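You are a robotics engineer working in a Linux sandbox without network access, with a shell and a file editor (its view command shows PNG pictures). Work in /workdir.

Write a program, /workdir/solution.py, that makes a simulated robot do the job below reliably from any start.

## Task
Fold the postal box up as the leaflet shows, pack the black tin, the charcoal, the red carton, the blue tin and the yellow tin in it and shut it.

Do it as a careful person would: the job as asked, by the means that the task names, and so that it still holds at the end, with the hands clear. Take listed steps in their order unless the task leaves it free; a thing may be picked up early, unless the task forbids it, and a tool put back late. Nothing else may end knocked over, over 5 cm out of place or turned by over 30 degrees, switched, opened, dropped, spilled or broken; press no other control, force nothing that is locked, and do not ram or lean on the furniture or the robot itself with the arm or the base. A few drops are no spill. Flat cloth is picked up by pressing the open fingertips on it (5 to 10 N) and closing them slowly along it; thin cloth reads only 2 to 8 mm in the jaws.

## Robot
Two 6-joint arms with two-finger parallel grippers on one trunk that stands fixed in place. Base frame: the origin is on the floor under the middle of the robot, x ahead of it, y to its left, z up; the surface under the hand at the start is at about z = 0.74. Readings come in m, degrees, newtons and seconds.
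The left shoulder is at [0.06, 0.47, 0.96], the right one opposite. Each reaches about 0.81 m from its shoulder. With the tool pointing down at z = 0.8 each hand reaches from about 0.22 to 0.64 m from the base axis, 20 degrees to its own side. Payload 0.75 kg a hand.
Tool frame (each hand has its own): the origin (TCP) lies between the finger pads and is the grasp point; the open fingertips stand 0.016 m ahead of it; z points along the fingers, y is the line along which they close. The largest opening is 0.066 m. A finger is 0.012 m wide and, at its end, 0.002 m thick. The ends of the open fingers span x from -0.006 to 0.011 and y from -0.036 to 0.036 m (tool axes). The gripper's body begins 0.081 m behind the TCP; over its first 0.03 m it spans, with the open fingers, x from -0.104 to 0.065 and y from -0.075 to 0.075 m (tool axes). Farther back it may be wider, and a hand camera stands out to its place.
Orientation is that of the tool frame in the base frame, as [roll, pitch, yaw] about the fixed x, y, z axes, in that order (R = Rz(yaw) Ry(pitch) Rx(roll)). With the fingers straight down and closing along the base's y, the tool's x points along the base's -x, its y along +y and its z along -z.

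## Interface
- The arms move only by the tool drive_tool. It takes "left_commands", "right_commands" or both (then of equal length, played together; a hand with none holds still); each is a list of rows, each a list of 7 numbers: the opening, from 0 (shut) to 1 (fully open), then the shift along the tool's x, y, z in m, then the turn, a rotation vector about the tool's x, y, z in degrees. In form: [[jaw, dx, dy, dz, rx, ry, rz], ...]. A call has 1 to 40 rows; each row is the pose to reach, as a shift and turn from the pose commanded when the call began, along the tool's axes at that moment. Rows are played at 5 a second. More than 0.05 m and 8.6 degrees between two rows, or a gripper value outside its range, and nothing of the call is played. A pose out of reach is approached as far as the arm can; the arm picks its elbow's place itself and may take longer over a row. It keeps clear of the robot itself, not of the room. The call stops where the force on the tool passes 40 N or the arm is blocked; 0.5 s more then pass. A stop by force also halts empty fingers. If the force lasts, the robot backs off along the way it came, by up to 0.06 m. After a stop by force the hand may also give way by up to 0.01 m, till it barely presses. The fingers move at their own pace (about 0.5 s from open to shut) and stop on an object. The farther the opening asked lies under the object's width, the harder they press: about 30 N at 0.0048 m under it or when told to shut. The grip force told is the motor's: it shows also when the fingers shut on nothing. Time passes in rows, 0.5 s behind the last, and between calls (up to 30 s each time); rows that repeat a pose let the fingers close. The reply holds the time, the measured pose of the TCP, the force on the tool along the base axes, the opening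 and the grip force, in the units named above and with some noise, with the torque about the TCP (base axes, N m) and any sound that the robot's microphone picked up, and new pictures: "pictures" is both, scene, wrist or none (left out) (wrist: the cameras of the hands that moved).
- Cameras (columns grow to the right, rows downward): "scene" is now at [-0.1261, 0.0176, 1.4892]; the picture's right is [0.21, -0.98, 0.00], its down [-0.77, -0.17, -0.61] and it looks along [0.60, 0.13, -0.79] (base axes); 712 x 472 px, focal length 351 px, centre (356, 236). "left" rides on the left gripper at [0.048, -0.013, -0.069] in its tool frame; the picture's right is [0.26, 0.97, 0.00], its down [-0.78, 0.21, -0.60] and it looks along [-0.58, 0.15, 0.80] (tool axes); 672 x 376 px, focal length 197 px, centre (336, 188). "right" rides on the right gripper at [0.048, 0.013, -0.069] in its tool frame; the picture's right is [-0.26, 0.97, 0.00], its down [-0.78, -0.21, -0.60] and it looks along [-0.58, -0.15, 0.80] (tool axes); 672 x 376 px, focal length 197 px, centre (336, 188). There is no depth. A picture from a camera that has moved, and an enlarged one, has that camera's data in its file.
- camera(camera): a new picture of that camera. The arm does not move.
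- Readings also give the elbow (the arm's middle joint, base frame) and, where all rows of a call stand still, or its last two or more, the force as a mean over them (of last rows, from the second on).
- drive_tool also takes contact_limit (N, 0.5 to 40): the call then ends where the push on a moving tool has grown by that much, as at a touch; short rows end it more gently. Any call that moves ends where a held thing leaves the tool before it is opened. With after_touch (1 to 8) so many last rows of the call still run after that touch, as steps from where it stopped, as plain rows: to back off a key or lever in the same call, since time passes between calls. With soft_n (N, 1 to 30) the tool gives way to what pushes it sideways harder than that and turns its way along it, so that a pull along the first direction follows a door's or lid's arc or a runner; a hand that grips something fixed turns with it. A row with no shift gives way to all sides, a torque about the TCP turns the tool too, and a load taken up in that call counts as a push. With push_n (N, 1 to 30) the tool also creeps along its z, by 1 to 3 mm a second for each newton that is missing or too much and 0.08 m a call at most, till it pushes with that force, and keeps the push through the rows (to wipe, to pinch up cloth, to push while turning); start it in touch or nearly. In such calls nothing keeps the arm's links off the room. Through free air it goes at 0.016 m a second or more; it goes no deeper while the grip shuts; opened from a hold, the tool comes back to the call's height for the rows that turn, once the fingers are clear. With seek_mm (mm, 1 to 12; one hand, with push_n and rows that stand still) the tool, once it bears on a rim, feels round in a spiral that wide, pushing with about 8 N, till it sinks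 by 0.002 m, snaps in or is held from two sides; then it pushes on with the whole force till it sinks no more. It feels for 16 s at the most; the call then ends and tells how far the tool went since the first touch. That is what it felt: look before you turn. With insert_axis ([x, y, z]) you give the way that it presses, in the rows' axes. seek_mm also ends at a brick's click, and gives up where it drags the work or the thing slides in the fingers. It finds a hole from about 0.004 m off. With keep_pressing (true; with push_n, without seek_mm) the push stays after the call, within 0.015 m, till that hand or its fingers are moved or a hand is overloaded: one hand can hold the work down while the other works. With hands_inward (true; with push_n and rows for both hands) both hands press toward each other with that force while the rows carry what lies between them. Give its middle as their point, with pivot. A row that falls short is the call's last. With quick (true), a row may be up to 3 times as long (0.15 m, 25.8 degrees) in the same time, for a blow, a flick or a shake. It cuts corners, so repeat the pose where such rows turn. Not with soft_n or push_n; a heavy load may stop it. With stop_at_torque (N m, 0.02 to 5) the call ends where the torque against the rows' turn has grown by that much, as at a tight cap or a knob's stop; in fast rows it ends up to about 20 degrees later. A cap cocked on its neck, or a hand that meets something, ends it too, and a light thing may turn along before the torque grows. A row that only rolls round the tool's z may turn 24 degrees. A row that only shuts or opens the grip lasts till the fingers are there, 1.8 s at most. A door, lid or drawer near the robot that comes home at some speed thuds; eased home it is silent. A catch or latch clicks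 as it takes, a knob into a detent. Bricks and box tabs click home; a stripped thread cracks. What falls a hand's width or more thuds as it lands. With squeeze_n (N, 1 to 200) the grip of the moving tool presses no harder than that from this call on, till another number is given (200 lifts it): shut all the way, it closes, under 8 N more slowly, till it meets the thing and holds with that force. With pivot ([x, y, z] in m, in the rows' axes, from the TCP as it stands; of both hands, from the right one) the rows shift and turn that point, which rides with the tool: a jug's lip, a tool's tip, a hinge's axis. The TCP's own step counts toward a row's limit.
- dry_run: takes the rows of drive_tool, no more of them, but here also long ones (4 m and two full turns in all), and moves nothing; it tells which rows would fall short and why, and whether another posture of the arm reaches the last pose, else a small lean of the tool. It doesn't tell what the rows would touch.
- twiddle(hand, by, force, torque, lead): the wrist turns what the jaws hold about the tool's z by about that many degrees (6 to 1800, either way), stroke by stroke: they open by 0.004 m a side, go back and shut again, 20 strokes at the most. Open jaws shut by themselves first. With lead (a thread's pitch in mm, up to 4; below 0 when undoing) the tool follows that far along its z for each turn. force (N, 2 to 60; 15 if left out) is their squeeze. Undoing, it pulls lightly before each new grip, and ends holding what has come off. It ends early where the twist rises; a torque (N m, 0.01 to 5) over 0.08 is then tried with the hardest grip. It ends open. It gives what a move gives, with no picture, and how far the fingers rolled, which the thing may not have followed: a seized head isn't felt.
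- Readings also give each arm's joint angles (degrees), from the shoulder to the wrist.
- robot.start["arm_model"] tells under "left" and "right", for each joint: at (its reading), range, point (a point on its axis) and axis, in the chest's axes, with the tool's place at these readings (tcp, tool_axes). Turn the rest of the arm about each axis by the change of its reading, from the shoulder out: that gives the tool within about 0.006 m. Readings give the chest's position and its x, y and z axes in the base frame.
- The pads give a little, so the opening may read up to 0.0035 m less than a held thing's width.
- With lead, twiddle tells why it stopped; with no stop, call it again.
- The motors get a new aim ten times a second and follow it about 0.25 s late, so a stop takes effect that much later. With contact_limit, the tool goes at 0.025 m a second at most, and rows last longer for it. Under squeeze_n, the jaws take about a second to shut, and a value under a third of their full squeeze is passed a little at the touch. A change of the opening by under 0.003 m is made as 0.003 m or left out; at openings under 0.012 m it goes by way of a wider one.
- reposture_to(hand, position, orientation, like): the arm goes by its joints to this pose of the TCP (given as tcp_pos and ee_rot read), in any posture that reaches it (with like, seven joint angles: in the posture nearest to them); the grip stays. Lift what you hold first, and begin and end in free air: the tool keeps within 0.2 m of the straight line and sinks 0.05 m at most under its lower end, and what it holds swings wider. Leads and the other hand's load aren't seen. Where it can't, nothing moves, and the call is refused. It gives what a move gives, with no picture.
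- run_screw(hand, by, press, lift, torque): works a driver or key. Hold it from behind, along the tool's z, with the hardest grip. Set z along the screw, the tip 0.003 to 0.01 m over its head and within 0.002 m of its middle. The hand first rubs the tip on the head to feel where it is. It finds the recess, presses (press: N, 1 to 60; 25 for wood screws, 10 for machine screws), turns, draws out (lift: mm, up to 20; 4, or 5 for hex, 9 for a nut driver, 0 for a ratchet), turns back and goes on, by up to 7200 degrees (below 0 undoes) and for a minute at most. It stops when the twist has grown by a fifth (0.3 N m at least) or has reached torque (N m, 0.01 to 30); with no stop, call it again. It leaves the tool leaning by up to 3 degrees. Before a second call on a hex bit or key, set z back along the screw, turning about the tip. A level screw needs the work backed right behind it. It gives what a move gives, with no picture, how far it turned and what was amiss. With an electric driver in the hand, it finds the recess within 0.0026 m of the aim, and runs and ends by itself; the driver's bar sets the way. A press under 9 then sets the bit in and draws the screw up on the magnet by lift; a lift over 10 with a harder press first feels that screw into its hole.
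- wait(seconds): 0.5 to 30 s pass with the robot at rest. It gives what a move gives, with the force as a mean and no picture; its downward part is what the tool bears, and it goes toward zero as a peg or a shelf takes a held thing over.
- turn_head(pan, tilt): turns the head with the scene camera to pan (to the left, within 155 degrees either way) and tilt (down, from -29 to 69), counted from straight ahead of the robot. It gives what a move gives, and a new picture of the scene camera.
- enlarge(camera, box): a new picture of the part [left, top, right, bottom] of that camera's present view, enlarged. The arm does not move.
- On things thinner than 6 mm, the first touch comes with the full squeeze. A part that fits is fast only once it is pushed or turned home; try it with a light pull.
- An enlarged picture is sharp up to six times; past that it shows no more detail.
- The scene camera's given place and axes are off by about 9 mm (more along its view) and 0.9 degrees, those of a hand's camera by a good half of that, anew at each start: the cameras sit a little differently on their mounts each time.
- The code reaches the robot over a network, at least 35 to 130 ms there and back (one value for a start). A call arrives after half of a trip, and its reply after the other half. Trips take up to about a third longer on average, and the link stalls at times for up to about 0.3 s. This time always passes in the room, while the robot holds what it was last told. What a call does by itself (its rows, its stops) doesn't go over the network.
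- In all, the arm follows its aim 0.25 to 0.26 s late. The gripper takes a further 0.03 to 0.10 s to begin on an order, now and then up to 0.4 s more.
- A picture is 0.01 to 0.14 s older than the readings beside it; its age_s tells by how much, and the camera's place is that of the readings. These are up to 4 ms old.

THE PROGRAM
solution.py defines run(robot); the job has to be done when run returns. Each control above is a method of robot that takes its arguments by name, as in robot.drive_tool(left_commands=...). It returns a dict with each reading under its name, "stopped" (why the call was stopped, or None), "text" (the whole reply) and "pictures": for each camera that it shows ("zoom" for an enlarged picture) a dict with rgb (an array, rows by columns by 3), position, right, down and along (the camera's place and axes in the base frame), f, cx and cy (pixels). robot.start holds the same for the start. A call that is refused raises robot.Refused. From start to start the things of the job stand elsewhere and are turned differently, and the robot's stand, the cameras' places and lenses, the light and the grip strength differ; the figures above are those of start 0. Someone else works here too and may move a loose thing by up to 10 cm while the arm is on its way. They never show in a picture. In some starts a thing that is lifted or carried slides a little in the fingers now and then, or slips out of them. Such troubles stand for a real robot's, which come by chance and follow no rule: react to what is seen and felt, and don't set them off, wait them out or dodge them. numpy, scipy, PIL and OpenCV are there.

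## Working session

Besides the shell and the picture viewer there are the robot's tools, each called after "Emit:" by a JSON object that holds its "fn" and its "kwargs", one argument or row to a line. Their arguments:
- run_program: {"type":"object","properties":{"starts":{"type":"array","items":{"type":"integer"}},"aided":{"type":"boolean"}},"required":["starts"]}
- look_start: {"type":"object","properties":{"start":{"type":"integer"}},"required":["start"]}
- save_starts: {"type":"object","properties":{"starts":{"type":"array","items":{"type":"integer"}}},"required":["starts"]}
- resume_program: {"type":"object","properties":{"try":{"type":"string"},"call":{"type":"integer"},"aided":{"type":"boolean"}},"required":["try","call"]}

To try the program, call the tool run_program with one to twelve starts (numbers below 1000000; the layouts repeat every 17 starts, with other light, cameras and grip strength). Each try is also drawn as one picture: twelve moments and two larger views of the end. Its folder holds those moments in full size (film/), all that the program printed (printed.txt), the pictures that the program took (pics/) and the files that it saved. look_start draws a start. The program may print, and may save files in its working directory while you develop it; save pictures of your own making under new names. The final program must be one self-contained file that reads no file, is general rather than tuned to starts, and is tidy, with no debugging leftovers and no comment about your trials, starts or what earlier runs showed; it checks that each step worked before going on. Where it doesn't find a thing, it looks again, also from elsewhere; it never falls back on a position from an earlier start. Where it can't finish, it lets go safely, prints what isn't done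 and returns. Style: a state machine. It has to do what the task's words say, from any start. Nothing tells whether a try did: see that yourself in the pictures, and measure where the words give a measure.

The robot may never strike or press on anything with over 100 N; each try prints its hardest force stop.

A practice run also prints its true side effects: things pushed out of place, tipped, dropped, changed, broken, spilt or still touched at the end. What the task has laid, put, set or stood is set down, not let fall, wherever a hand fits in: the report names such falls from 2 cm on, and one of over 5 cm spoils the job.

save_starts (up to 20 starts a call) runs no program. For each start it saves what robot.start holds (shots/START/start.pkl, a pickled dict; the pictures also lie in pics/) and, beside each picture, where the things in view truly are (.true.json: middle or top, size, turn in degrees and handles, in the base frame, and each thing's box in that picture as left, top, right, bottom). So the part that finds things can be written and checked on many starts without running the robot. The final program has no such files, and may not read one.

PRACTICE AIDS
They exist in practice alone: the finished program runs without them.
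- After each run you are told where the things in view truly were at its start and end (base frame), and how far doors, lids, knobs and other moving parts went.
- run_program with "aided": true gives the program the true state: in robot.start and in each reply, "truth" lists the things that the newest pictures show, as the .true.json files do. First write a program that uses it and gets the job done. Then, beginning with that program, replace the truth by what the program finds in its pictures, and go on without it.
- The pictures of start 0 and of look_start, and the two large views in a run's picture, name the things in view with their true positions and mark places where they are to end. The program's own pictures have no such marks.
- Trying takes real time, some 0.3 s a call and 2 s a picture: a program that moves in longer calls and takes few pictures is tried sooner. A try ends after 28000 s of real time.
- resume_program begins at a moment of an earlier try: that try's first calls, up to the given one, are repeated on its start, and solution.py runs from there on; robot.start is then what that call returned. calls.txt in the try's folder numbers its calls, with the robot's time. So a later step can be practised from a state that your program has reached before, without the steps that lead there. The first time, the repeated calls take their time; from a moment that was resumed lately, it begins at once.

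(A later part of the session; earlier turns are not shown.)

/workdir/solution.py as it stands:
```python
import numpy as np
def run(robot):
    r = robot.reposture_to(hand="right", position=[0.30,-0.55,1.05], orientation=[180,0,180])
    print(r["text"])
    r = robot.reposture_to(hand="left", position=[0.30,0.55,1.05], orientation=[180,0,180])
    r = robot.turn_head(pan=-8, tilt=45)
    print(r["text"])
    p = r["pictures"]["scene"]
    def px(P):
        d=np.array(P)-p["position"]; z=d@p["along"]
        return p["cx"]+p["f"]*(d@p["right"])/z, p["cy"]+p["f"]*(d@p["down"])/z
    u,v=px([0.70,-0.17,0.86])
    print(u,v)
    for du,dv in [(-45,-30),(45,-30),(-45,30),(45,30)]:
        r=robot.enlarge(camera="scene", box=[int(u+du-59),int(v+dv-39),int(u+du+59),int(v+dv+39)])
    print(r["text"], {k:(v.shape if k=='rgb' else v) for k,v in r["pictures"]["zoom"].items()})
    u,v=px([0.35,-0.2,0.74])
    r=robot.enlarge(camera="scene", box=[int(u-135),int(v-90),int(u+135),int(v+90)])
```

View /tmp/a.png

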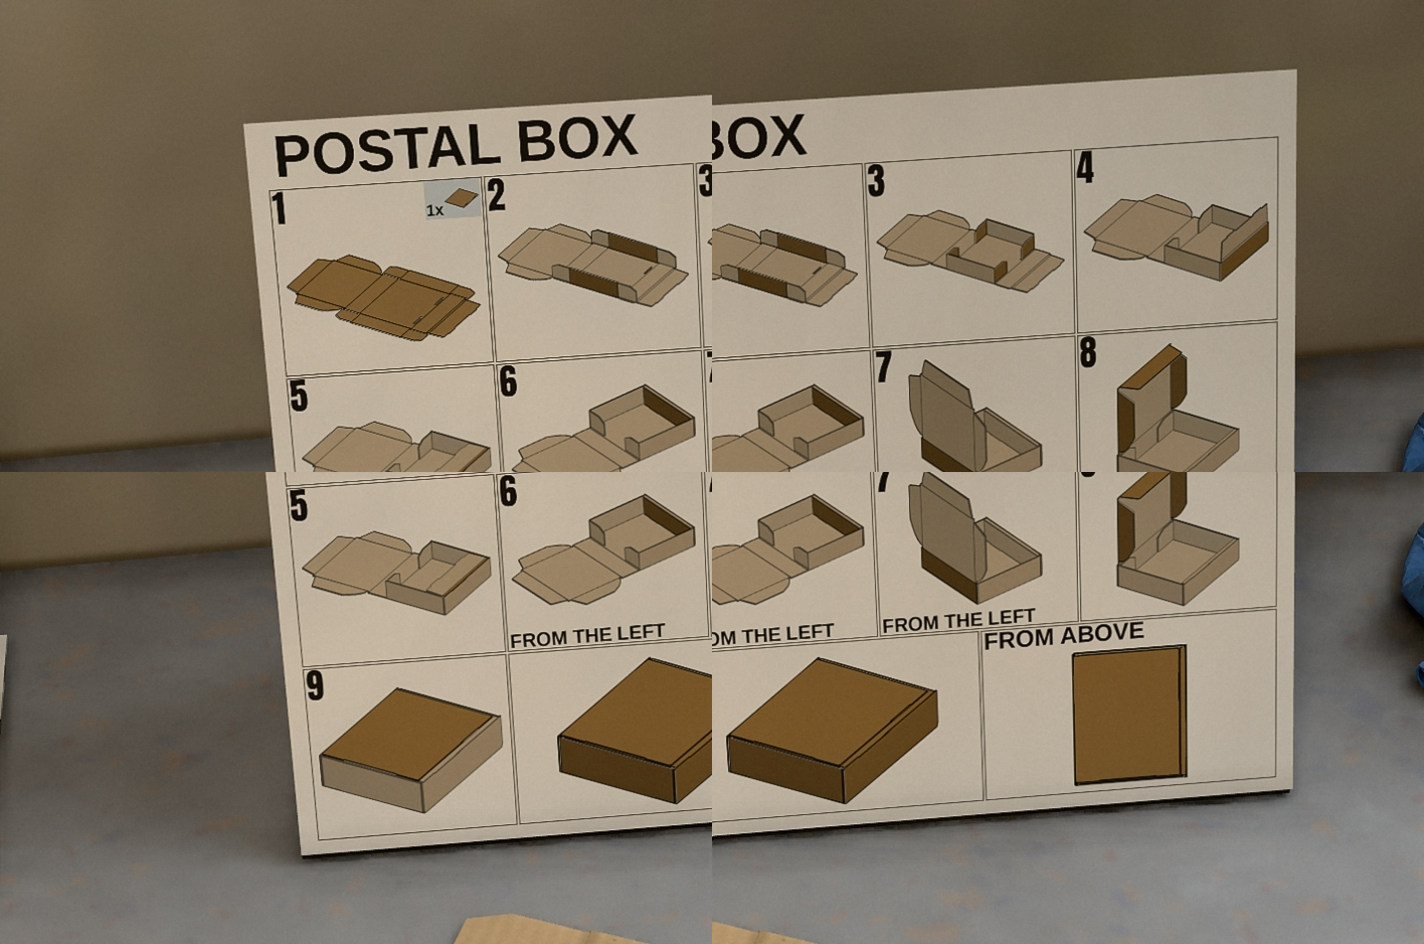

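View /workdir/runs/002_start0/pics/008_zoom.png

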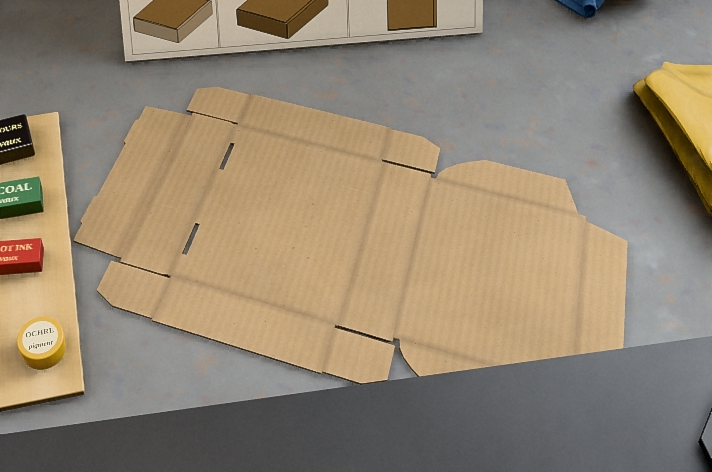

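```bash
cd /workdir; cat > /tmp/geo.py <<'EOF'
import json,numpy as np,collections
acc=collections.defaultdict(list)
for i in range(17):
    seen={}
    for c in ['scene','left','right']:
        for t in json.load(open(f'shots/{i}/pics/000_{c}.true.json'))['things']:
            seen[t['name']]=t
    b=seen['postal box']; a=np.radians(b['yaw']); C=np.array(b['centre'])
    R=np.array([[np.cos(a),-np.sin(a),0],[np.sin(a),np.cos(a),0],[0,0,1]])
    for n,t in seen.items():
        if n.startswith('postal box ') and 'pivot' in t:
            acc[n].append(np.r_[R.T@(np.array(t['centre'])-C),R.T@(np.array(t['pivot'])-C),R.T@np.array(t['axis']),t['shut_open'], R.T@(np.array(t['handles'][0])-C) if 'handles' in t else [0,0,0]])
np.set_printoptions(precision=4,suppress=True,linewidth=200)
for n,v in sorted(acc.items()): print(n,len(v),np.mean(v,0))
EOF
python3 /tmp/geo.py
```

```text
postal box back wall 11 [ 0.0003  0.1058  0.      0.0002  0.0816  0.      0.9999 -0.001   0.     90.      0.      0.      0.      0.    ]
postal box front wall 16 [ 0.0002 -0.1058  0.      0.0003 -0.0817  0.     -1.0001 -0.0003  0.     90.      0.      0.      0.      0.    ]
postal box inner wall 14 [ 0.0002 -0.16    0.      0.0002 -0.1362  0.     -1.0004 -0.0012  0.     90.      0.      0.0002 -0.1757  0.    ]
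postal box left back ear 2 [-0.1197  0.1053  0.     -0.1206  0.0785  0.      0.999  -0.0068  0.     90.      0.     -0.1099  0.1262  0.    ]
postal box left front ear 8 [-0.1204 -0.1072  0.     -0.1212 -0.0782  0.     -1.0002  0.0018  0.     90.      0.     -0.1109 -0.13    0.    ]
postal box left side 5 [-0.1203 -0.0001  0.     -0.0963  0.0003  0.      0.003   1.      0.     90.      0.      0.      0.      0.    ]
postal box lid 1 [ 0.0011  0.2056  0.      0.0009  0.1294  0.      0.9962 -0.006   0.     90.      0.      0.      0.      0.    ]
postal box right back ear 12 [ 0.1204  0.1052  0.      0.1214  0.0782  0.      0.9999  0.0005  0.     90.      0.      0.1164  0.1255  0.    ]
postal box right front ear 15 [ 0.1206 -0.1073  0.      0.1216 -0.078   0.     -1.0006 -0.0012  0.     90.      0.      0.1166 -0.13    0.    ]
postal box right lid wing 2 [ 0.11    0.2099  0.      0.092   0.2068  0.      0.0019 -1.      0.     90.      0.      0.1239  0.2206  0.    ]
postal box right side 17 [ 0.1208  0.0002  0.      0.0965  0.0002  0.      0.0009 -1.0001  0.     90.      0.      0.      0.      0.    ]
postal box wall top 15 [ 0.0002 -0.133   0.      0.0002 -0.1296  0.     -1.0003 -0.0001  0.     90.      0.      0.      0.      0.    ]
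```

```bash
cd /workdir; python3 -c "
from PIL import Image
W=Image.new('RGB',(1400,1000))
a=Image.open('runs/002_start0/pics/005_zoom.png');b=Image.open('runs/002_start0/pics/007_zoom.png');c=Image.open('runs/002_start0/pics/006_zoom.png')
W.paste(a.crop((150,180,590,330)).resize((1320,450),Image.LANCZOS),(0,0))
W.paste(b.crop((160,0,590,170)).resize((1290,510),Image.LANCZOS),(0,460))
W.save('/tmp/a.png')
"
```

```text
(no output)
```

View /tmp/a.png

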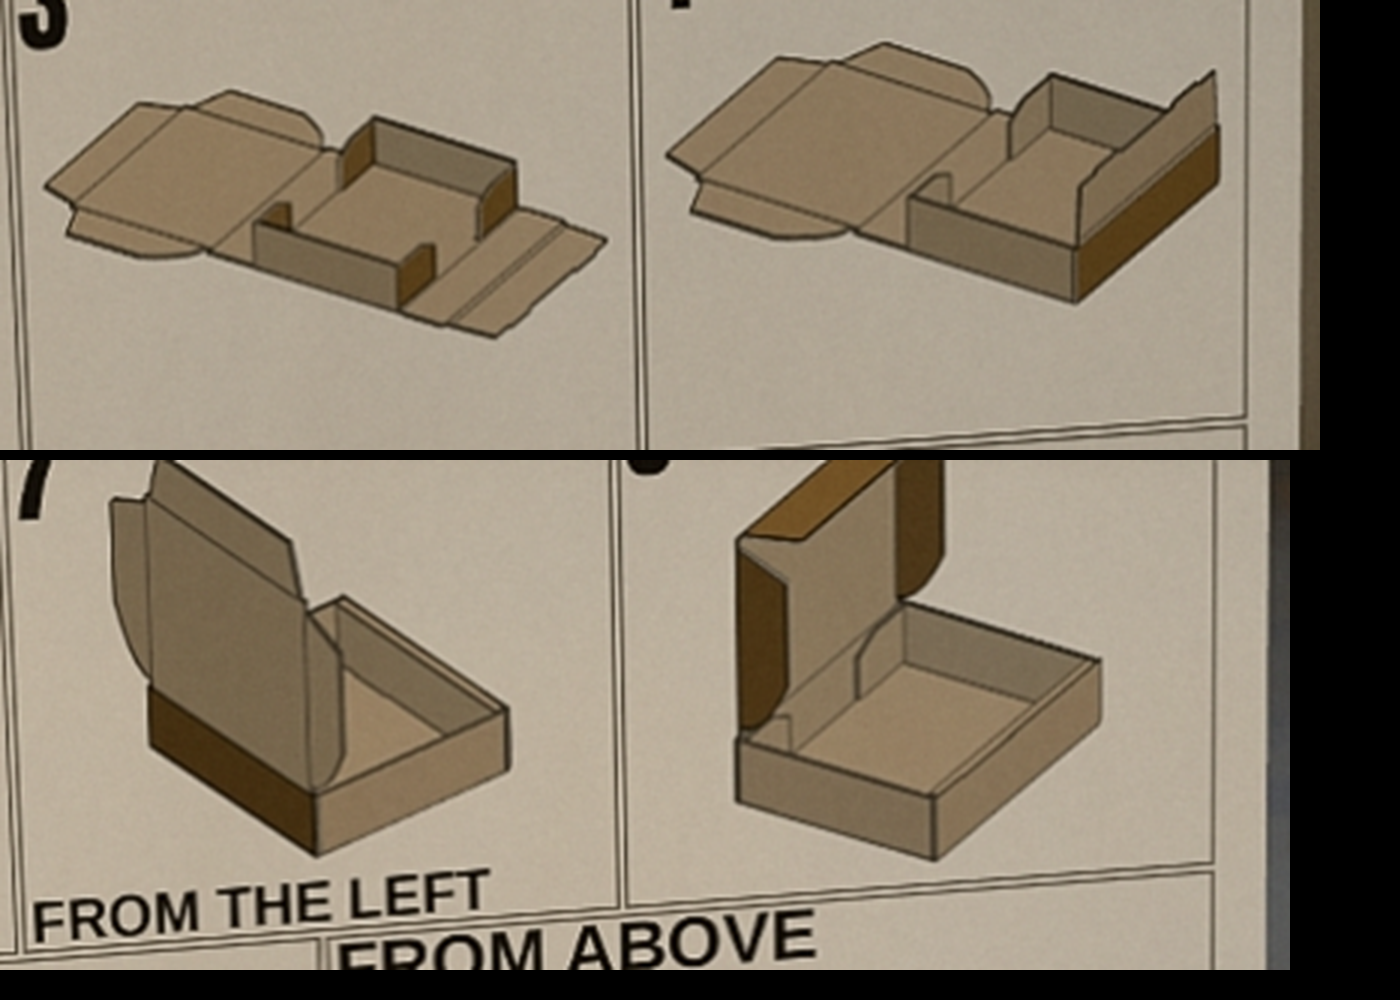

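```bash
mkdir -p /workdir/dev; cd /workdir; pip list 2>/dev/null | head -30; cat > dev/rect.py <<'EOF'
import json,numpy as np,cv2,sys
def load(path):
    c=json.load(open(path.replace('.png','.json'))); c={k:np.array(v) for k,v in c.items()}
    c['rgb']=cv2.imread(path)[:,:,::-1].copy(); return c
def proj(c,P):
    d=P-c['position']; z=d@c['along']
    return np.stack([c['cx']+c['f']*(d@c['right'])/z, c['cy']+c['f']*(d@c['down'])/z],-1)
if __name__=='__main__':
    c=load('runs/002_start0/pics/008_zoom.png')
    a=np.radians(153);C=np.array([0.397,-0.122,0.743]);R=np.array([[np.cos(a),-np.sin(a),0],[np.sin(a),np.cos(a),0],[0,0,1]])
    s=2500
    ys=np.arange(-0.23,0.35,1/s);xs=np.arange(-0.18,0.18,1/s)
    Y,X=np.meshgrid(ys,xs)
    P=np.stack([X,Y,0*X],-1)@R.T+C
    uv=proj(c,P).astype(np.float32)
    im=cv2.remap(c['rgb'],uv[...,0],uv[...,1],cv2.INTER_CUBIC)
    for y in np.arange(-0.2,0.35,0.05):
        u=int((y+0.23)*s);cv2.line(im,(u,0),(u,15),(255,0,0),1);cv2.putText(im,f'{y:.2f}',(u,28),0,0.4,(255,255,0))
    for x in np.arange(-0.15,0.18,0.05):
        v=int((x+0.18)*s);cv2.line(im,(0,v),(15,v),(255,0,0),1);cv2.putText(im,f'{x:.2f}',(18,v),0,0.4,(255,255,0))
    cv2.imwrite('/tmp/a.png',im[:,:,::-1])
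EOF
python3 dev/rect.py
```

```text
(no output)
```

View /tmp/a.png

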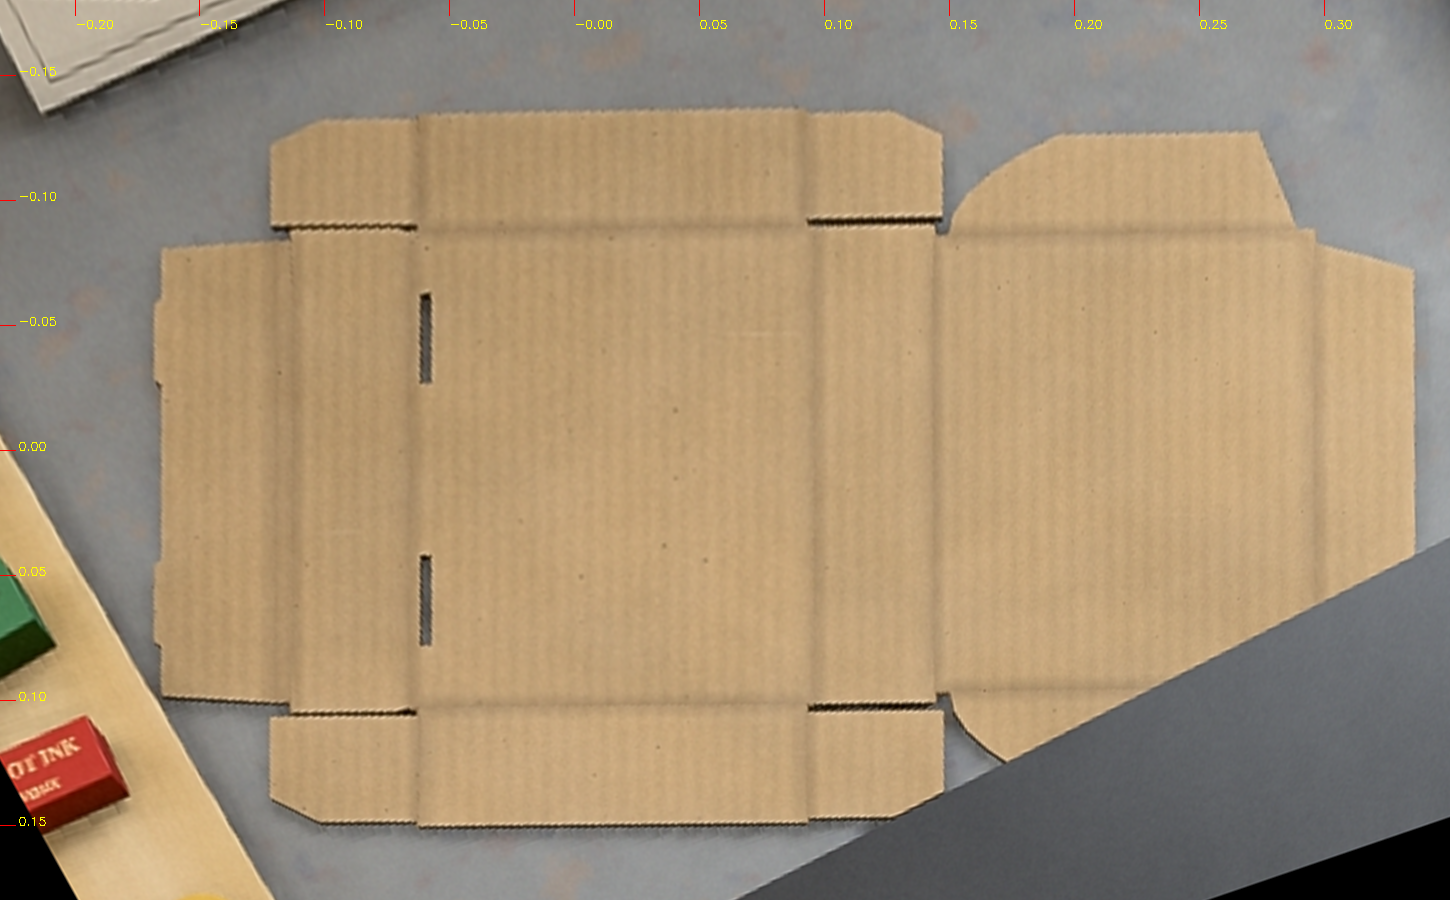

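```bash
cd /workdir
cat > dev/lib0.py <<'EOF'
import numpy as np, cv2, math, pickle
from scipy.spatial.transform import Rotation as Rot
np.set_printoptions(precision=4, suppress=True, linewidth=200)
def unit(v):
    v=np.asarray(v,float); return v/np.linalg.norm(v)
def rv(v): return Rot.from_rotvec(np.asarray(v,float),degrees=True).as_matrix()
def logr(R): return Rot.from_matrix(R).as_rotvec(degrees=True)
def rpy(e): return Rot.from_euler('xyz',e,degrees=True).as_matrix()
def torpy(R): return Rot.from_matrix(R).as_euler('xyz',degrees=True)
def frame(z,y):
    z=unit(z); y=np.asarray(y,float); y=unit(y-z*(y@z)); return np.column_stack([np.cross(y,z),y,z])
DOWN=frame([0,0,-1],[0,1,0])
class Rig:
    def __init__(s,robot):
        s.robot=robot; s.r=robot.start; s.cmd={}; s.jaw={}
        for h in ('left','right'):
            s.cmd[h]=s.pose(h); s.jaw[h]=min(1,s.r[h+'_width']/0.066)
    def pose(s,h): return np.array(s.r[h+'_tcp_pos']),rpy(s.r[h+'_ee_rot'])
    def force(s,h): return np.array(s.r[h+'_contact_force'])
    def take(s,r):
        if 'left_tcp_pos' in r: s.r=r
        return r
    def play(s,paths,pictures='none',**kw):
        n=max(len(v) for v in paths.values())
        for a in range(0,n,40):
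            args={}
            for h,v in paths.items():
                v=list(v)+[v[-1]]*(n-len(v)); p0,R0=s.cmd[h]
                args[h+'_commands']=[[float(j),*map(float,R0.T@(p-p0)),*map(float,logr(R0.T@R))] for p,R,j in v[a:a+40]]
                last=v[a:a+40][-1]; s.cmd[h]=(last[0].copy(),last[1]); s.jaw[h]=last[2]
            if pictures!='none' and a+40>=n: args['pictures']=pictures
            r=s.take(s.robot.drive_tool(**args,**kw))
            if r['stopped']:
                print('   STOP',r['stopped'])
                for h in paths: s.cmd[h]=s.pose(h)
                break
        return r
    def line(s,h,ways,step=0.04,turn=8.0):
        p0,R0=s.cmd[h]; j0=s.jaw[h]; out=[]
        for w in ways:
            p,R,j=w; p=p0 if p is None else np.array(p,float); R=R0 if R is None else R; j=j0 if j is None else j
            d=logr(R0.T@R); n=max(1,math.ceil(max(np.linalg.norm(p-p0)/step,np.linalg.norm(d)/turn)))
            for k in range(1,n+1): out.append((p0+(p-p0)*k/n,R0@rv(d*k/n),j))
            p0,R0,j0=p,R,j
        return out
    def go(s,h,p=None,R=None,jaw=None,step=0.04,turn=8.0,**kw):
        return s.play({h:s.line(h,[(p,R,jaw)],step,turn)},**kw)
    def show(s,h,tag=''):
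        p,R=s.pose(h); c,Rc=s.cmd[h]
        print(f"{tag} t={s.r['clock']} {h[0]} p={p} meas-cmd={np.round((p-c)*1000,1)} rot={np.round(logr(R@Rc.T),1)} F={s.force(h)} w={s.r[h+'_width']} q={s.r[h+'_joint angles']}")
    def truth(s,r=None):
        r=r or s.r
        T=r.get('truth') or []
        if isinstance(T,dict): T=T['things']
        out=[]
        for t in T:
            if t['name']=='postal box': out.append(f"box {t['centre']} yaw {t['yaw']} tilt {t['tilt']}")
            elif t['name'].startswith('postal box ') and 'now' in t: out.append(f"{t['name'][11:]}={t['now']}")
        print('   truth:',', '.join(out))
    def zoom(s,P,half=0.1):
        if not hasattr(s,'sc'): s.sc=s.robot.camera(camera='scene')['pictures']['scene']
        c=s.sc; d=np.array(P)-c['position']; z=d@c['along']
        u,v=c['cx']+c['f']*(d@c['right'])/z,c['cy']+c['f']*(d@c['down'])/z; w=c['f']*half/z
        return s.robot.enlarge(camera='scene',box=[int(u-w),int(v-w*0.663),int(u+w),int(v+w*0.663)])
EOF
cat > dev/mk.sh <<'EOF'
#!/bin/bash
cat "$@" > /workdir/solution.py; python3 -m py_compile /workdir/solution.py
EOF
chmod +x dev/mk.sh
cat > dev/e1.py <<'EOF'
def run(robot):
    g=Rig(robot)
    print(robot.start.get('truth') and type(robot.start['truth']))
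    r=g.take(robot.turn_head(pan=-8,tilt=55)); g.sc=r['pictures']['scene']
    g.go('right',[0.40,-0.2,0.85],DOWN,0); g.show('right','a')
    g.go('right',[0.27,-0.09,0.80],DOWN,0); g.show('right','b')
    r=g.go('right',[0.27,-0.09,0.74],DOWN,0,step=0.005,contact_limit=4,pictures='both'); g.show('right','c'); print(r['text']); print(r.keys()); g.truth()
    r=g.zoom([0.29,-0.09,0.76],0.1); g.truth(r)
    r=g.take(robot.wait(seconds=1)); g.show('right','w')
    print(robot.dry_run(right_commands=[[0,0,0,0,0,0,0],[0,0,0,-0.01,0,0,0],[0,-0.9,0,0,0,0,0]])['text'])
    for k in range(4):
        g.go('right',g.cmd['right'][0]+[0,0,-0.004]); g.show('right','press')
    for k in range(6):
        g.go('right',g.cmd['right'][0]+[0,0,0.004]); g.show('right','lift')
    g.go('right',[0.27,-0.09,0.80],DOWN,0); g.show('right','b')
    for d in ([1,0,0],[0,1,0],[0,0,1]):
        for sgn in (1,-1):
            for k in range(3):
                g.go('right',g.cmd['right'][0]+np.array(d)*0.003*sgn); g.show('right',f'{np.array(d)*sgn}')
EOF
dev/mk.sh dev/lib0.py dev/e1.py
python3 -c "
import sys;sys.path.insert(0,'dev')
from rect import *
c=load('runs/002_start0/pics/008_zoom.png')
for u,v in [(0,434),(712,337)]:
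    d=c['along']+(u-c['cx'])/c['f']*c['right']+(v-c['cy'])/c['f']*c['down']
    print(c['position']+d*(0.833-c['position'][2])/d[2])
"
```

```text
[0.16951071 0.1150337  0.833     ]
[ 0.16734309 -0.42809887  0.833     ]
```

Emit:
{"fn": "run_program", "kwargs": {
  "starts": [2],
  "aided": true
}}

```text
start 2: the program ran to its end; ended at 33 s after 36 calls; force stops 0; side effects: none; picture: runs/003_start2/film.png
truly, at the start (base frame, m): postal box middle [0.443, -0.089, 0.741], turned -180.0 degrees; black tin middle [0.576, 0.196, 0.758], turned -84.0 degrees; postal box inside top [0.443, -0.091, 0.743], turned -180.0 degrees; charcoal middle [0.501, 0.197, 0.758], turned -91.0 degrees; red carton middle [0.436, 0.198, 0.757], turned -98.0 degrees; blue tin middle [0.371, 0.235, 0.758], turned -91.0 degrees; yellow tin middle [0.34, 0.165, 0.758], turned -91.0 degrees; picture ledge middle [0.505, 0.322, 0.748], turned 0.0 degrees; order board middle [0.456, 0.198, 0.744], turned -91.0 degrees; top rail middle [0.35, 0.4, 0.746], turned -90.0 degrees; easel upright middle [0.506, 0.413, 0.749], turned -90.0 degrees; easel foot middle [0.5, 0.47, 0.766], turned -90.0 degrees; postal box right side middle [0.323, -0.09, 0.741], turned to 0.0 degrees (shut 90.0, open 0.0); postal box right front ear middle [0.322, 0.017, 0.741], turned to -0.0 degrees (shut 90.0, open 0.0); postal box inner wall middle [0.442, 0.071, 0.741], turned to 0.0 degrees (shut 90.0, open 0.0); postal box right back ear middle [0.324, -0.195, 0.741], turned to 0.0 degrees (shut 90.0, open 0.0)
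truly, at the end (base frame, m): postal box middle [0.443, -0.089, 0.741], turned -180.0 degrees; black tin middle [0.576, 0.196, 0.758], turned -84.0 degrees; postal box inside top [0.443, -0.091, 0.743], turned -180.0 degrees; charcoal middle [0.501, 0.197, 0.758], turned -91.0 degrees; red carton middle [0.436, 0.198, 0.757], turned -98.0 degrees; blue tin middle [0.371, 0.235, 0.758], turned -91.0 degrees; yellow tin middle [0.34, 0.165, 0.758], turned -91.0 degrees; postal box right side middle [0.323, -0.09, 0.741], turned to 0.0 degrees (shut 90.0, open 0.0); postal box right back ear middle [0.324, -0.195, 0.741], turned to 0.0 degrees (shut 90.0, open 0.0); postal box right front ear middle [0.322, 0.017, 0.741], turned to -0.0 degrees (shut 90.0, open 0.0); postal box back wall middle [0.444, -0.195, 0.741], turned to -0.0 degrees (shut 90.0, open 0.0); postal box front wall middle [0.442, 0.017, 0.741], turned to -0.0 degrees (shut 90.0, open 0.0); postal box right lid wing middle [0.335, -0.299, 0.741], turned to 0.0 degrees (shut 90.0, open 0.0); postal box wall top middle [0.442, 0.044, 0.741], turned to -0.0 degrees (shut 90.0, open 0.0); postal box inner wall middle [0.442, 0.071, 0.741], turned to 0.0 degrees (shut 90.0, open 0.0); postal box lid middle [0.445, -0.295, 0.741], turned to 0.0 degrees (shut 90.0, open 0.0)
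truly, parts that move: postal box right side turns from 90 (shut) to 0 (open) degrees: 0 at the start, 0 to 0 on the way, 0 at the end; postal box right front ear turns from 90 (shut) to 0 (open) degrees: -0 at the start, -0 to -0 on the way, -0 at the end; postal box inner wall turns from 90 (shut) to 0 (open) degrees: 0 at the start, 0 to 0 on the way, 0 at the end; postal box right back ear turns from 90 (shut) to 0 (open) degrees: 0 at the start, 0 to 0 on the way, 0 at the end; postal box back wall turns from 90 (shut) to 0 (open) degrees: -0 at the start, -0 to -0 on the way, -0 at the end; postal box lid turns from 90 (shut) to 0 (open) degrees: 0 at the start, 0 to 0 on the way, 0 at the end; postal box right lid wing turns from 90 (shut) to 0 (open) degrees: 0 at the start, 0 to 0 on the way, 0 at the end; postal box left back ear turns from 90 (shut) to 0 (open) degrees: 0 at the start, 0 to 0 on the way, 0 at the end
2.1 -1.9 -5. ] w=0.0 q=[60.3, 31.7, 0.0, 98.3, 0.1, 51.1, 60.0]
[-1  0  0] t=22.2 r p=[ 0.2754 -0.0921  0.7917] meas-cmd=[-0.6 -2.1 -8.3] rot=[-0.9  0.6  0.1] F=[ 3.5  5.7 -3.2] w=0.0 q=[60.3, 31.7, 0.0, 98.2, 0.1, 51.1, 60.0]
[-1  0  0] t=23.0 r p=[ 0.2726 -0.0917  0.7911] meas-cmd=[-0.4 -1.7 -8.9] rot=[-0.9  0.6  0.1] F=[ 5.   8.2 -3.5] w=0.0 q=[60.6, 31.7, 0.0, 98.3, 0.1, 51.1, 60.4]
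[-1  0  0] t=23.8 r p=[ 0.2696 -0.0926  0.7901] meas-cmd=[-0.4 -2.6 -9.9] rot=[-1.1  0.7  0.1] F=[ 5.3  8.7 -4.1] w=0.0 q=[60.9, 31.6, 0.0, 98.8, 0.1, 50.9, 60.7]
[0 1 0] t=24.6 r p=[ 0.268  -0.0918  0.7904] meas-cmd=[-2.  -4.8 -9.6] rot=[-1.1  0.7  0.1] F=[ 0.9  2.  -4.8] w=0.0 q=[61.1, 31.5, 0.0, 98.8, 0.1, 50.9, 60.9]
[0 1 0] t=25.4 r p=[ 0.269  -0.0878  0.7936] meas-cmd=[-1.  -3.8 -6.4] rot=[-0.7  0.5  0.1] F=[-1.3 -3.5 -4.4] w=0.0 q=[61.3, 31.5, 0.0, 98.1, 0.1, 51.2, 61.0]
[0 1 0] t=26.2 r p=[ 0.2696 -0.0837  0.7966] meas-cmd=[-0.4 -2.7 -3.4] rot=[-0.4  0.3  0.1] F=[-1.8 -4.8 -2.1] w=0.0 q=[61.5, 31.5, 0.0, 97.4, 0.1, 51.6, 61.2]
[ 0 -1  0] t=27.0 r p=[ 0.2697 -0.0834  0.7967] meas-cmd=[-0.3  0.6 -3.3] rot=[-0.4  0.3  0.1] F=[ 2.6  7.3 -1.2] w=0.0 q=[61.5, 31.5, 0.0, 97.4, 0.1, 51.6, 61.2]
[ 0 -1  0] t=27.8 r p=[ 0.2682 -0.0865  0.7946] meas-cmd=[-1.8  0.5 -5.4] rot=[-0.7  0.4  0.1] F=[ 3.9  9.4 -2.1] w=0.0 q=[61.4, 31.5, 0.0, 97.9, 0.1, 51.4, 61.2]
[ 0 -1  0] t=28.6 r p=[ 0.2678 -0.0904  0.7919] meas-cmd=[-2.2 -0.4 -8.1] rot=[-1.   0.6  0.1] F=[ 5.3  8.8 -3.6] w=0.0 q=[61.3, 31.5, 0.0, 98.7, 0.1, 51.0, 61.0]
[0 0 1] t=29.4 r p=[ 0.2679 -0.0903  0.7923] meas-cmd=[ -2.1  -0.3 -10.7] rot=[-0.9  0.5  0.1] F=[ 4.7  8.3 -5.1] w=0.0 q=[61.2, 31.3, 0.0, 98.7, 0.1, 51.0, 61.0]
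[0 0 1] t=30.1 r p=[ 0.2683 -0.0905  0.7957] meas-cmd=[ -1.7  -0.5 -10.3] rot=[-0.7  0.5  0.1] F=[ 4.7  8.7 -5.6] w=0.0 q=[61.2, 30.9, 0.0, 98.8, 0.1, 51.2, 61.0]
[0 0 1] t=30.9 r p=[ 0.268  -0.0915  0.7978] meas-cmd=[ -2.   -1.5 -11.2] rot=[-0.9  0.6  0.1] F=[ 3.7  5.9 -5.3] w=0.0 q=[61.2, 30.6, 0.0, 98.8, 0.1, 51.7, 60.9]
[ 0  0 -1] t=31.8 r p=[ 0.268  -0.0915  0.7979] meas-cmd=[-2.  -1.5 -8.1] rot=[-0.9  0.6  0.1] F=[ 3.5  6.3 -3.5] w=0.0 q=[61.2, 30.6, 0.0, 98.8, 0.1, 51.7, 60.9]
[ 0  0 -1] t=32.5 r p=[ 0.2689 -0.0907  0.798 ] meas-cmd=[-1.1 -0.7 -5. ] rot=[-0.6  0.4  0.1] F=[ 3.   5.4 -2.3] w=0.0 q=[61.1, 30.6, 0.0, 98.8, 0.1, 51.4, 60.9]
[ 0  0 -1] t=33.4 r p=[ 0.2695 -0.0896  0.798 ] meas-cmd=[-0.5  0.4 -2. ] rot=[-0.3  0.2  0.1] F=[ 2.4  4.4 -0.7] w=0.0 q=[61.1, 30.6, 0.0, 98.8, 0.1, 51.0, 60.9]
```

```bash
cd /workdir; head -50 runs/003_start2/printed.txt | cut -c1-260; ls runs/003_start2/pics
cat > dev/mont.py <<'EOF'
import sys
from PIL import Image
fs=sys.argv[1:]
cols=2
if fs[0].isdigit(): cols=int(fs.pop(0))
ims=[Image.open(f).convert('RGB') for f in fs]
w=712 if cols<=2 else 1424//cols
ims=[m.resize((w,int(m.height*w/m.width)),Image.LANCZOS) if m.width>w else m for m in ims]
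h=max(m.height for m in ims); rows=(len(ims)+cols-1)//cols
W=Image.new('RGB',(w*min(cols,len(ims)),h*rows))
for i,m in enumerate(ims): W.paste(m,((i%cols)*w,(i//cols)*h))
W.save('/tmp/a.png')
EOF
python3 dev/mont.py runs/003_start2/pics/004_right.png runs/003_start2/pics/005_zoom.png
```

```text
<class 'list'>
a t=3.5 r p=[ 0.3979 -0.1953  0.8591] meas-cmd=[-2.1  4.7  9.1] rot=[ 0.9 -0.3 -0.2] F=[0.6 0.1 3.9] w=0.0 q=[38.9, 23.5, 0.0, 97.0, 0.6, 58.7, 38.8]
b t=5.1 r p=[ 0.27   -0.0941  0.8055] meas-cmd=[ 0.  -4.1  5.5] rot=[ 0.3  0.1 -0.4] F=[-4.  -7.6  2.1] w=0.0 q=[60.7, 28.9, 0.0, 100.2, 0.4, 50.8, 60.7]
   STOP stopped in row 13 (right hand): the force on the tool changed by as much as was asked; the commanded pose now lies on the row's line, as far along as the tool got
c t=8.4 r p=[ 0.2701 -0.0897  0.7551] meas-cmd=[0. 0. 0.] rot=[0. 0. 0.] F=[-1.1 -1.4 -0.5] w=0.0 q=[61.0, 35.8, 0.0, 99.7, 0.3, 44.4, 61.0]
clock: 8.4
left_tcp_pos: [0.4169, 0.288, 1.0097]
left_ee_rot: [179.5, -0.4, -179.9]
left_contact_force: [-2.6, 1.3, -0.9]
left_wrist_torque: [0.0, -0.14, 0.0]
left_width: 0.066
left_gripper_force: 0.0
left_joint angles: [27.2, 8.8, 0.0, 88.4, -0.3, 83.4, 27.2]
left_elbow: [0.153, 0.422, 1.2469]
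right_tcp_pos: [0.2701, -0.0897, 0.7551]
right_ee_rot: [179.8, -0.1, 179.7]
right_contact_force: [-1.1, -1.4, -0.5]
right_wrist_torque: [0.24, -0.11, 0.03]
right_width: 0.0
right_gripper_force: 25.0
right_joint angles: [61.0, 35.8, 0.0, 99.7, 0.3, 44.4, 61.0]
right_elbow: [0.168, -0.2739, 1.1691]
right joints allow a turn about the tool's z of: [110.0, -230.0]
chest position: [0.0001, -0.0, 0.96]
chest axes: [[1.0, 0.0, 0.0], [0.0, 1.0, 0.0], [0.0, 0.0, 1.0]]
head pan, tilt: [-7.9, 55.1]
stopped in row 13 (right hand): the force on the tool changed by as much as was asked; the commanded pose now lies on the row's line, as far along as the tool got
dict_keys(['stopped', 'text', 'clock', 'left_tcp_pos', 'left_ee_rot', 'left_contact_force', 'left_wrist_torque', 'left_width', 'left_gripper_force', 'left_joint angles', 'left_elbow', 'right_tcp_pos', 'right_ee_rot', 'right_contact_force', 'right_wrist_torque'
   truth: box [0.443, -0.089, 0.741] yaw -180.0 tilt 0, right side=0.0, right back ear=0.0, right front ear=-0.0, back wall=-0.0, front wall=-0.0, right lid wing=0.0, wall top=-0.0, inner wall=0.0, lid=0.0
   truth: box [0.443, -0.089, 0.741] yaw -180.0 tilt 0, right side=0.0, right back ear=0.0, right front ear=-0.0, back wall=-0.0, front wall=-0.0, right lid wing=0.0, wall top=-0.0, inner wall=0.0, lid=0.0
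w t=10.1 r p=[ 0.2702 -0.0895  0.7552] meas-cmd=[0.1 0.2 0.1] rot=[ 0.1 -0.  -0. ] F=[-2.8 -4.5  0.1] w=0.0 q=[61.0, 35.8, 0.0, 99.7, 0.3, 44.4, 61.0]
right hand would fall short: row 3 (row 3: joint 2 at its end (1 is at the shoulder); short by 0.645 m and 0.0 degrees; no clear posture reaches the last pose from here)
press t=11.0 r p=[ 0.2704 -0.0893  0.7553] meas-cmd=[0.3 0.4 4.2] rot=[ 0.1 -0.  -0. ] F=[-0.9 -1.8  3. ] w=0.0 q=[61.0, 35.8, 0.0, 99.6, 0.3, 44.4, 61.0]
press t=11.8 r p=[ 0.2708 -0.0885  0.7552] meas-cmd=[0.7 1.2 8.1] rot=[ 0.3 -0.2 -0. ] F=[-3.4 -5.   7.4] w=0.0 q=[61.0, 35.8, 0.0, 99.6, 0.3, 44.2, 61.0]
press t=12.6 r p=[ 0.2709 -0.0885  0.755 ] meas-cmd=[ 0.8  1.2 11.9] rot=[ 0.3 -0.2 -0. ] F=[ -4.8 -10.6  15.9] w=0.0 q=[61.0, 35.8, 0.0, 99.6, 0.3, 44.1, 61.0]
press t=13.4 r p=[ 0.271  -0.0884  0.7549] meas-cmd=[ 0.9  1.3 15.8] rot=[ 0.3 -0.2 -0. ] F=[ -8.1 -15.9  24. ] w=0.0 q=[61.0, 35.8, 0.0, 99.6, 0.3, 44.1, 61.1]
lift t=14.2 r p=[ 0.271  -0.0884  0.755 ] meas-cmd=[ 0.9  1.3 11.9] rot=[ 0.3 -0.2 -0. ] F=[ -7.6 -13.3  19. ] w=0.0 q=[61.0, 35.8, 0.0, 99.6, 0.3, 44.2, 61.1]
lift t=15.0 r p=[ 0.2709 -0.0884  0.7551] meas-cmd=[0.8 1.3 8. ] rot=[ 0.2 -0.2  0. ] F=[-2.6 -6.9 14.4] w=0.0 q=[61.0, 35.8, 0.0, 99.6, 0.3, 44.2, 61.1]
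lift t=15.8 r p=[ 0.2708 -0.0885  0.7551] meas-cmd=[0.7 1.2 4. ] rot=[ 0.2 -0.2  0. ] F=[-2.4 -1.8  6.2] w=0.0 q=[61.0, 35.8, 0.0, 99.6, 0.3, 44.2, 61.1]
lift t=16.6 r p=[ 0.2706 -0.089   0.7552] meas-cmd=[0.5 0.7 0.1] rot=[ 0.1 -0.1 -0. ] F=[ 0.  -0.2 -1. ] w=0.0 q=[61.0, 35.8, 0.0, 99.6, 0.3, 44.4, 61.1]
lift t=17.4 r p=[ 0.2695 -0.0907  0.7551] meas-cmd=[-0.6 -1.  -4. ] rot=[-0.4  0.2  0. ] F=[-0.2  2.2 -2.7] w=0.0 q=[61.0, 35.8, 0.0, 99.6, 0.3, 44.9, 61.1]
lift t=18.2 r p=[ 0.2687 -0.0924  0.7553] meas-cmd=[-1.4 -2.7 -7.8] rot=[-0.9  0.5  0. ] F=[ 1.2 -0.1 -4.7] w=0.0 q=[61.0, 35.8, 0.0, 99.6, 0.3, 45.5, 61.1]
b t=19.0 r p=[ 0.2674 -0.0949  0.7857] meas-cmd=[ -2.6  -4.9 -14.3] rot=[-1.3  0.8 -0.2] F=[-1.  -1.1 -4.9] w=0.0 q=[61.0, 31.9, 0.0, 99.5, 0.1, 50.3, 61.0]
[1 0 0] t=19.8 r p=[ 0.2684 -0.0948  0.787 ] meas-cmd=[ -4.6  -4.8 -13. ] rot=[-1.4  0.8  0.1] F=[-0.3 -1.6 -6.5] w=0.0 q=[60.9, 31.8, 0.0, 99.3, 0.1, 50.6, 60.7]
[1 0 0] t=20.6 r p=[ 0.2723 -0.0935  0.7895] meas-cmd=[ -3.7  -3.5 -10.5] rot=[-1.1  0.7  0.1] F=[-1.4 -1.3 -5. ] w=0.0 q=[60.5, 31.8, 0.0, 98.7, 0.1, 50.9, 60.3]
[1 0 0] t=21.4 r p=[ 0.2752 -0.0924  0.7913] meas-cmd=[-3.8 -2.4 -8.7] rot=[-0.9  0.6  0.1] F=[-2.1 -1.9 -5. ] w=0.0 q=[60.3, 31.7, 0.0, 98.3, 0.1, 51.1, 60.0]
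[-1  0  0] t=22.2 r p=[ 0.2754 -0.0921  0.7917] meas-cmd=[-0.6 -2.1 -8.3] rot=[-0.9  0.6  0.1] F=[ 3.5  5.7 -3.2] w=0.0 q=[60.3, 31.7, 0.0, 98.2, 0.1, 51.1, 60.0]
[-1  0  0] t=23.0 r p=[ 0.2726 -0.0917  0.7911] meas-cmd=[-0.4 -1.7 -8.9] rot=[-0.9  0.6  0.1] F=[ 5.   8.2 -3.5] w=0.0 q=[60.6, 31.7, 0.0, 98.3, 0.1, 51.1, 60.4]
[-1  0  0] t=23.8 r p=[ 0.2696 -0.0926  0.7901] meas-cmd=[-0.4 -2.6 -9.9] rot=[-1.1  0.7  0.1] F=[ 5.3  8.7 -4.1] w=0.0 q=[60.9, 31.6, 0.0, 98.8, 0.1, 50.9, 60.7]
[0 1 0] t=24.6 r p=[ 0.268  -0.0918  0.7904] meas-cmd=[-2.  -4.8 -9.6] rot=[-1.1  0.7  0.1] F=[ 0.9  2.  -4.8] w=0.0 q=[61.1, 31.5, 0.0, 98.8, 0.1, 50.9, 60.9]
000_left.json
000_left.png
000_right.json
000_right.png
000_scene.json
000_scene.png
001_scene.json
001_scene.png
004_right.json
004_right.png
004_scene.json
004_scene.png
005_zoom.json
005_zoom.png
```

View /tmp/a.png

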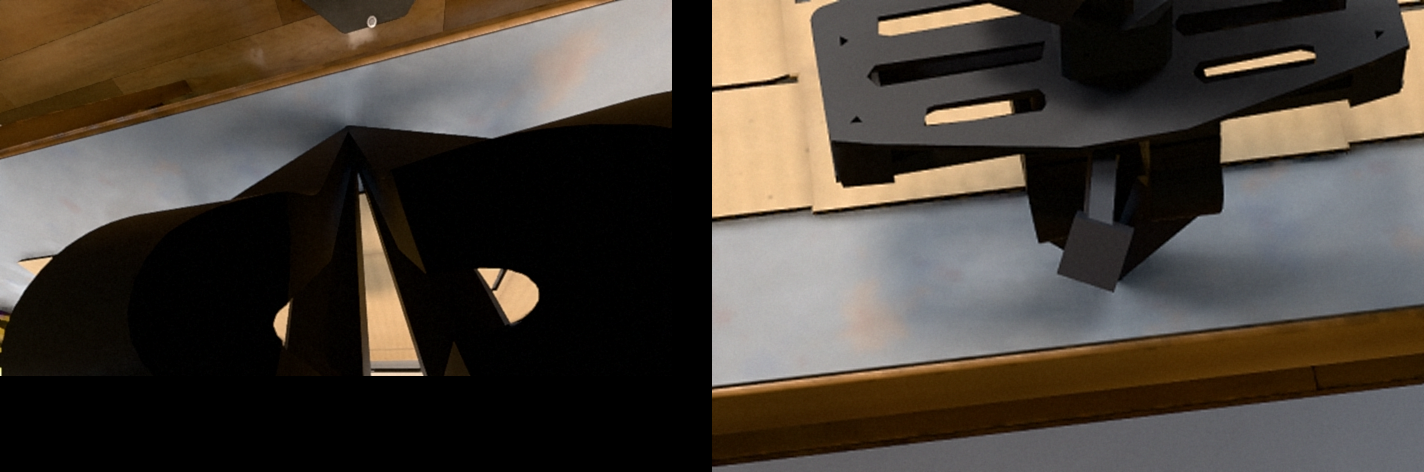

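```bash
cd /workdir; cat > dev/kin.py <<'EOF'
SHOULDER={'left':np.array([0.06,0.47,0.96]),'right':np.array([0.06,-0.47,0.96])}
UP,FORE,HAND=math.hypot(0.06,0.3),0.3,0.2
BEND=math.degrees(math.atan2(0.06,0.3))
LIM=np.array([[-175,175],[-104,70],[2,178],[-175,175],[-105,126],[-175,175]],float)
def rz(a):
    c,s=math.cos(math.radians(a)),math.sin(math.radians(a)); return np.array([[c,-s,0],[s,c,0],[0,0,1]])
def ry(a):
    c,s=math.cos(math.radians(a)),math.sin(math.radians(a)); return np.array([[c,0,s],[0,1,0],[-s,0,c]])
def rx(a):
    c,s=math.cos(math.radians(a)),math.sin(math.radians(a)); return np.array([[1,0,0],[0,c,-s],[0,s,c]])
def fk(h,q,links=False):
    m=1 if h=='right' else -1
    R=rz(m*q[0])@ry(q[1]); e=SHOULDER[h]+R@[0.06,0,0.3]
    R=R@ry(q[2]); w=e+R@[0,0,FORE]
    R=R@rz(m*q[3])@ry(q[4])@rz(m*q[5]); p=w+R[:,2]*HAND
    return (p,R,e,w) if links else (p,R)
def ik(h,p,R,near=None):
    m=1 if h=='right' else -1
    w=p-R[:,2]*HAND-SHOULDER[h]; r=math.hypot(w[0],w[1]); d=math.hypot(r,w[2])
    c=(d*d-UP*UP-FORE*FORE)/(2*UP*FORE)
    if abs(c)>1: return None
    el=math.acos(c); a=math.atan2(r,w[2])-math.atan2(FORE*math.sin(el),UP+FORE*math.cos(el))
    q1=math.degrees(math.atan2(w[1],w[0])); q2=math.degrees(a)-BEND; q3=math.degrees(el)+BEND
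    M=(rz(q1)@ry(q2+q3)).T@R
    q5=math.degrees(math.acos(np.clip(M[2,2],-1,1))); q4=math.degrees(math.atan2(M[1,2],M[0,2])); q6=math.degrees(math.atan2(M[2,1],-M[2,0]))
    A=np.array([m*q1,q2,q3,m*q4,q5,m*q6]); B=A.copy(); B[4]=-q5; B[3]=(A[3]+360)%360-180; B[5]=(A[5]+360)%360-180
    if near is None: return A
    return A if np.abs(A-near).sum()<=np.abs(B-near).sum() else B
def joints(r,h):
    return np.delete(np.array(r[h+'_joint angles'],float),2)
EOF
cat > /tmp/t.py <<'EOF'
exec(open('dev/lib0.py').read());exec(open('dev/kin.py').read())
for i in range(0,17,3):
    d=pickle.load(open(f'shots/{i}/start.pkl','rb'))
    for h in ('left','right'):
        q=np.delete(d['arm_model'][h]['at'],2);p,R=fk(h,q)
        print(h,(p-d[h+'_tcp_pos'])*1000,logr(R@rpy(d[h+'_ee_rot']).T), ik(h,np.array(d[h+'_tcp_pos']),rpy(d[h+'_ee_rot']))-q)
EOF
python3 /tmp/t.py
cat > dev/e2.py <<'EOF'
def run(robot):
    g=Rig(robot); rng=np.random.default_rng(1); log=[]
    base={'right':[([0.40,-0.2,0.87],DOWN),([0.52,-0.2,0.87],rv([0,-25,0])@DOWN),([0.33,-0.3,0.87],rv([0,30,0])@DOWN)],
          'left':[([0.40,0.2,0.87],DOWN),([0.45,0.05,0.87],rv([-35,0,0])@DOWN),([0.38,0.0,0.87],rv([-45,0,0])@DOWN)]}
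    for k in range(3):
        g.play({h:g.line(h,[(*base[h][k],1)]) for h in base})
        q0={h:ik(h,*base[h][k]) for h in base}
        for n in range(14):
            paths={}
            for h in base:
                q=q0[h]+rng.uniform(-1,1,6)*[3,3,4,6,6,8]
                paths[h]=g.line(h,[(*fk(h,q),1)],step=0.03 if n%2 else 0.008)
            g.play(paths)
            log.append(({h:g.cmd[h] for h in base},{k:v for k,v in g.r.items() if k!='pictures'}))
            if n%4==0:
                r=g.take(robot.wait(seconds=1)); log.append(({h:g.cmd[h] for h in base},{k:v for k,v in g.r.items() if k!='pictures'}))
    pickle.dump(log,open('log.pkl','wb'))
EOF
dev/mk.sh dev/lib0.py dev/kin.py dev/e2.py
```

```text
left [ 0.1388  0.0807 -0.202 ] [ 0.0422  0.0759 -0.0035] [ 0.0189 -0.0803  0.0712  0.0014 -0.0778  0.0218]
right [ 0.321   0.2875 -0.2713] [-0.012   0.0498  0.0147] [ 0.0241 -0.1237  0.1412 -0.0322 -0.0571  0.0421]
left [ 0.242  -0.3727 -0.1259] [-0.0258  0.0314 -0.0613] [ 0.0128 -0.0904  0.1084 -0.0398 -0.0172  0.0782]
right [ 0.4104  0.2254 -0.5511] [ 0.0248  0.0338 -0.0105] [ 0.0433 -0.0982  0.0372 -0.0417  0.0594  0.037 ]
left [ 0.4262 -0.2402 -0.4086] [ 0.0178  0.0942 -0.0282] [ 0.0558 -0.1412  0.1081 -0.0601 -0.0408  0.0841]
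right [ 0.3258  0.3677 -0.335 ] [-0.0308  0.0062  0.0559] [-0.0033 -0.1235  0.1151  0.0148 -0.0196  0.0516]
left [ 0.1357 -0.4105 -0.4283] [-0.0046 -0.0085 -0.04  ] [-0.0118 -0.0826  0.0493  0.0058  0.0415  0.0295]
right [ 0.3278  0.1441 -0.2989] [0.0269 0.0332 0.0629] [ 0.0312 -0.0834  0.0425 -0.04    0.0275  0.1007]
left [ 0.4157 -0.4867 -0.4294] [-0.0451  0.0919 -0.0577] [ 0.0335 -0.1622  0.1565 -0.0951 -0.031   0.1031]
right [ 0.0617  0.1538 -0.4183] [-0.0121  0.0676  0.0367] [ 0.0145 -0.0813  0.0499 -0.0467 -0.0184  0.0557]
left [ 0.2238 -0.2647 -0.2594] [-0.0217  0.0804 -0.0627] [ 0.0262 -0.1044  0.0999 -0.0697 -0.0406  0.0989]
right [ 0.0445  0.2442 -0.422 ] [-0.0112  0.0852  0.0596] [ 0.012  -0.0983  0.0668 -0.0601 -0.0296  0.0797]
```

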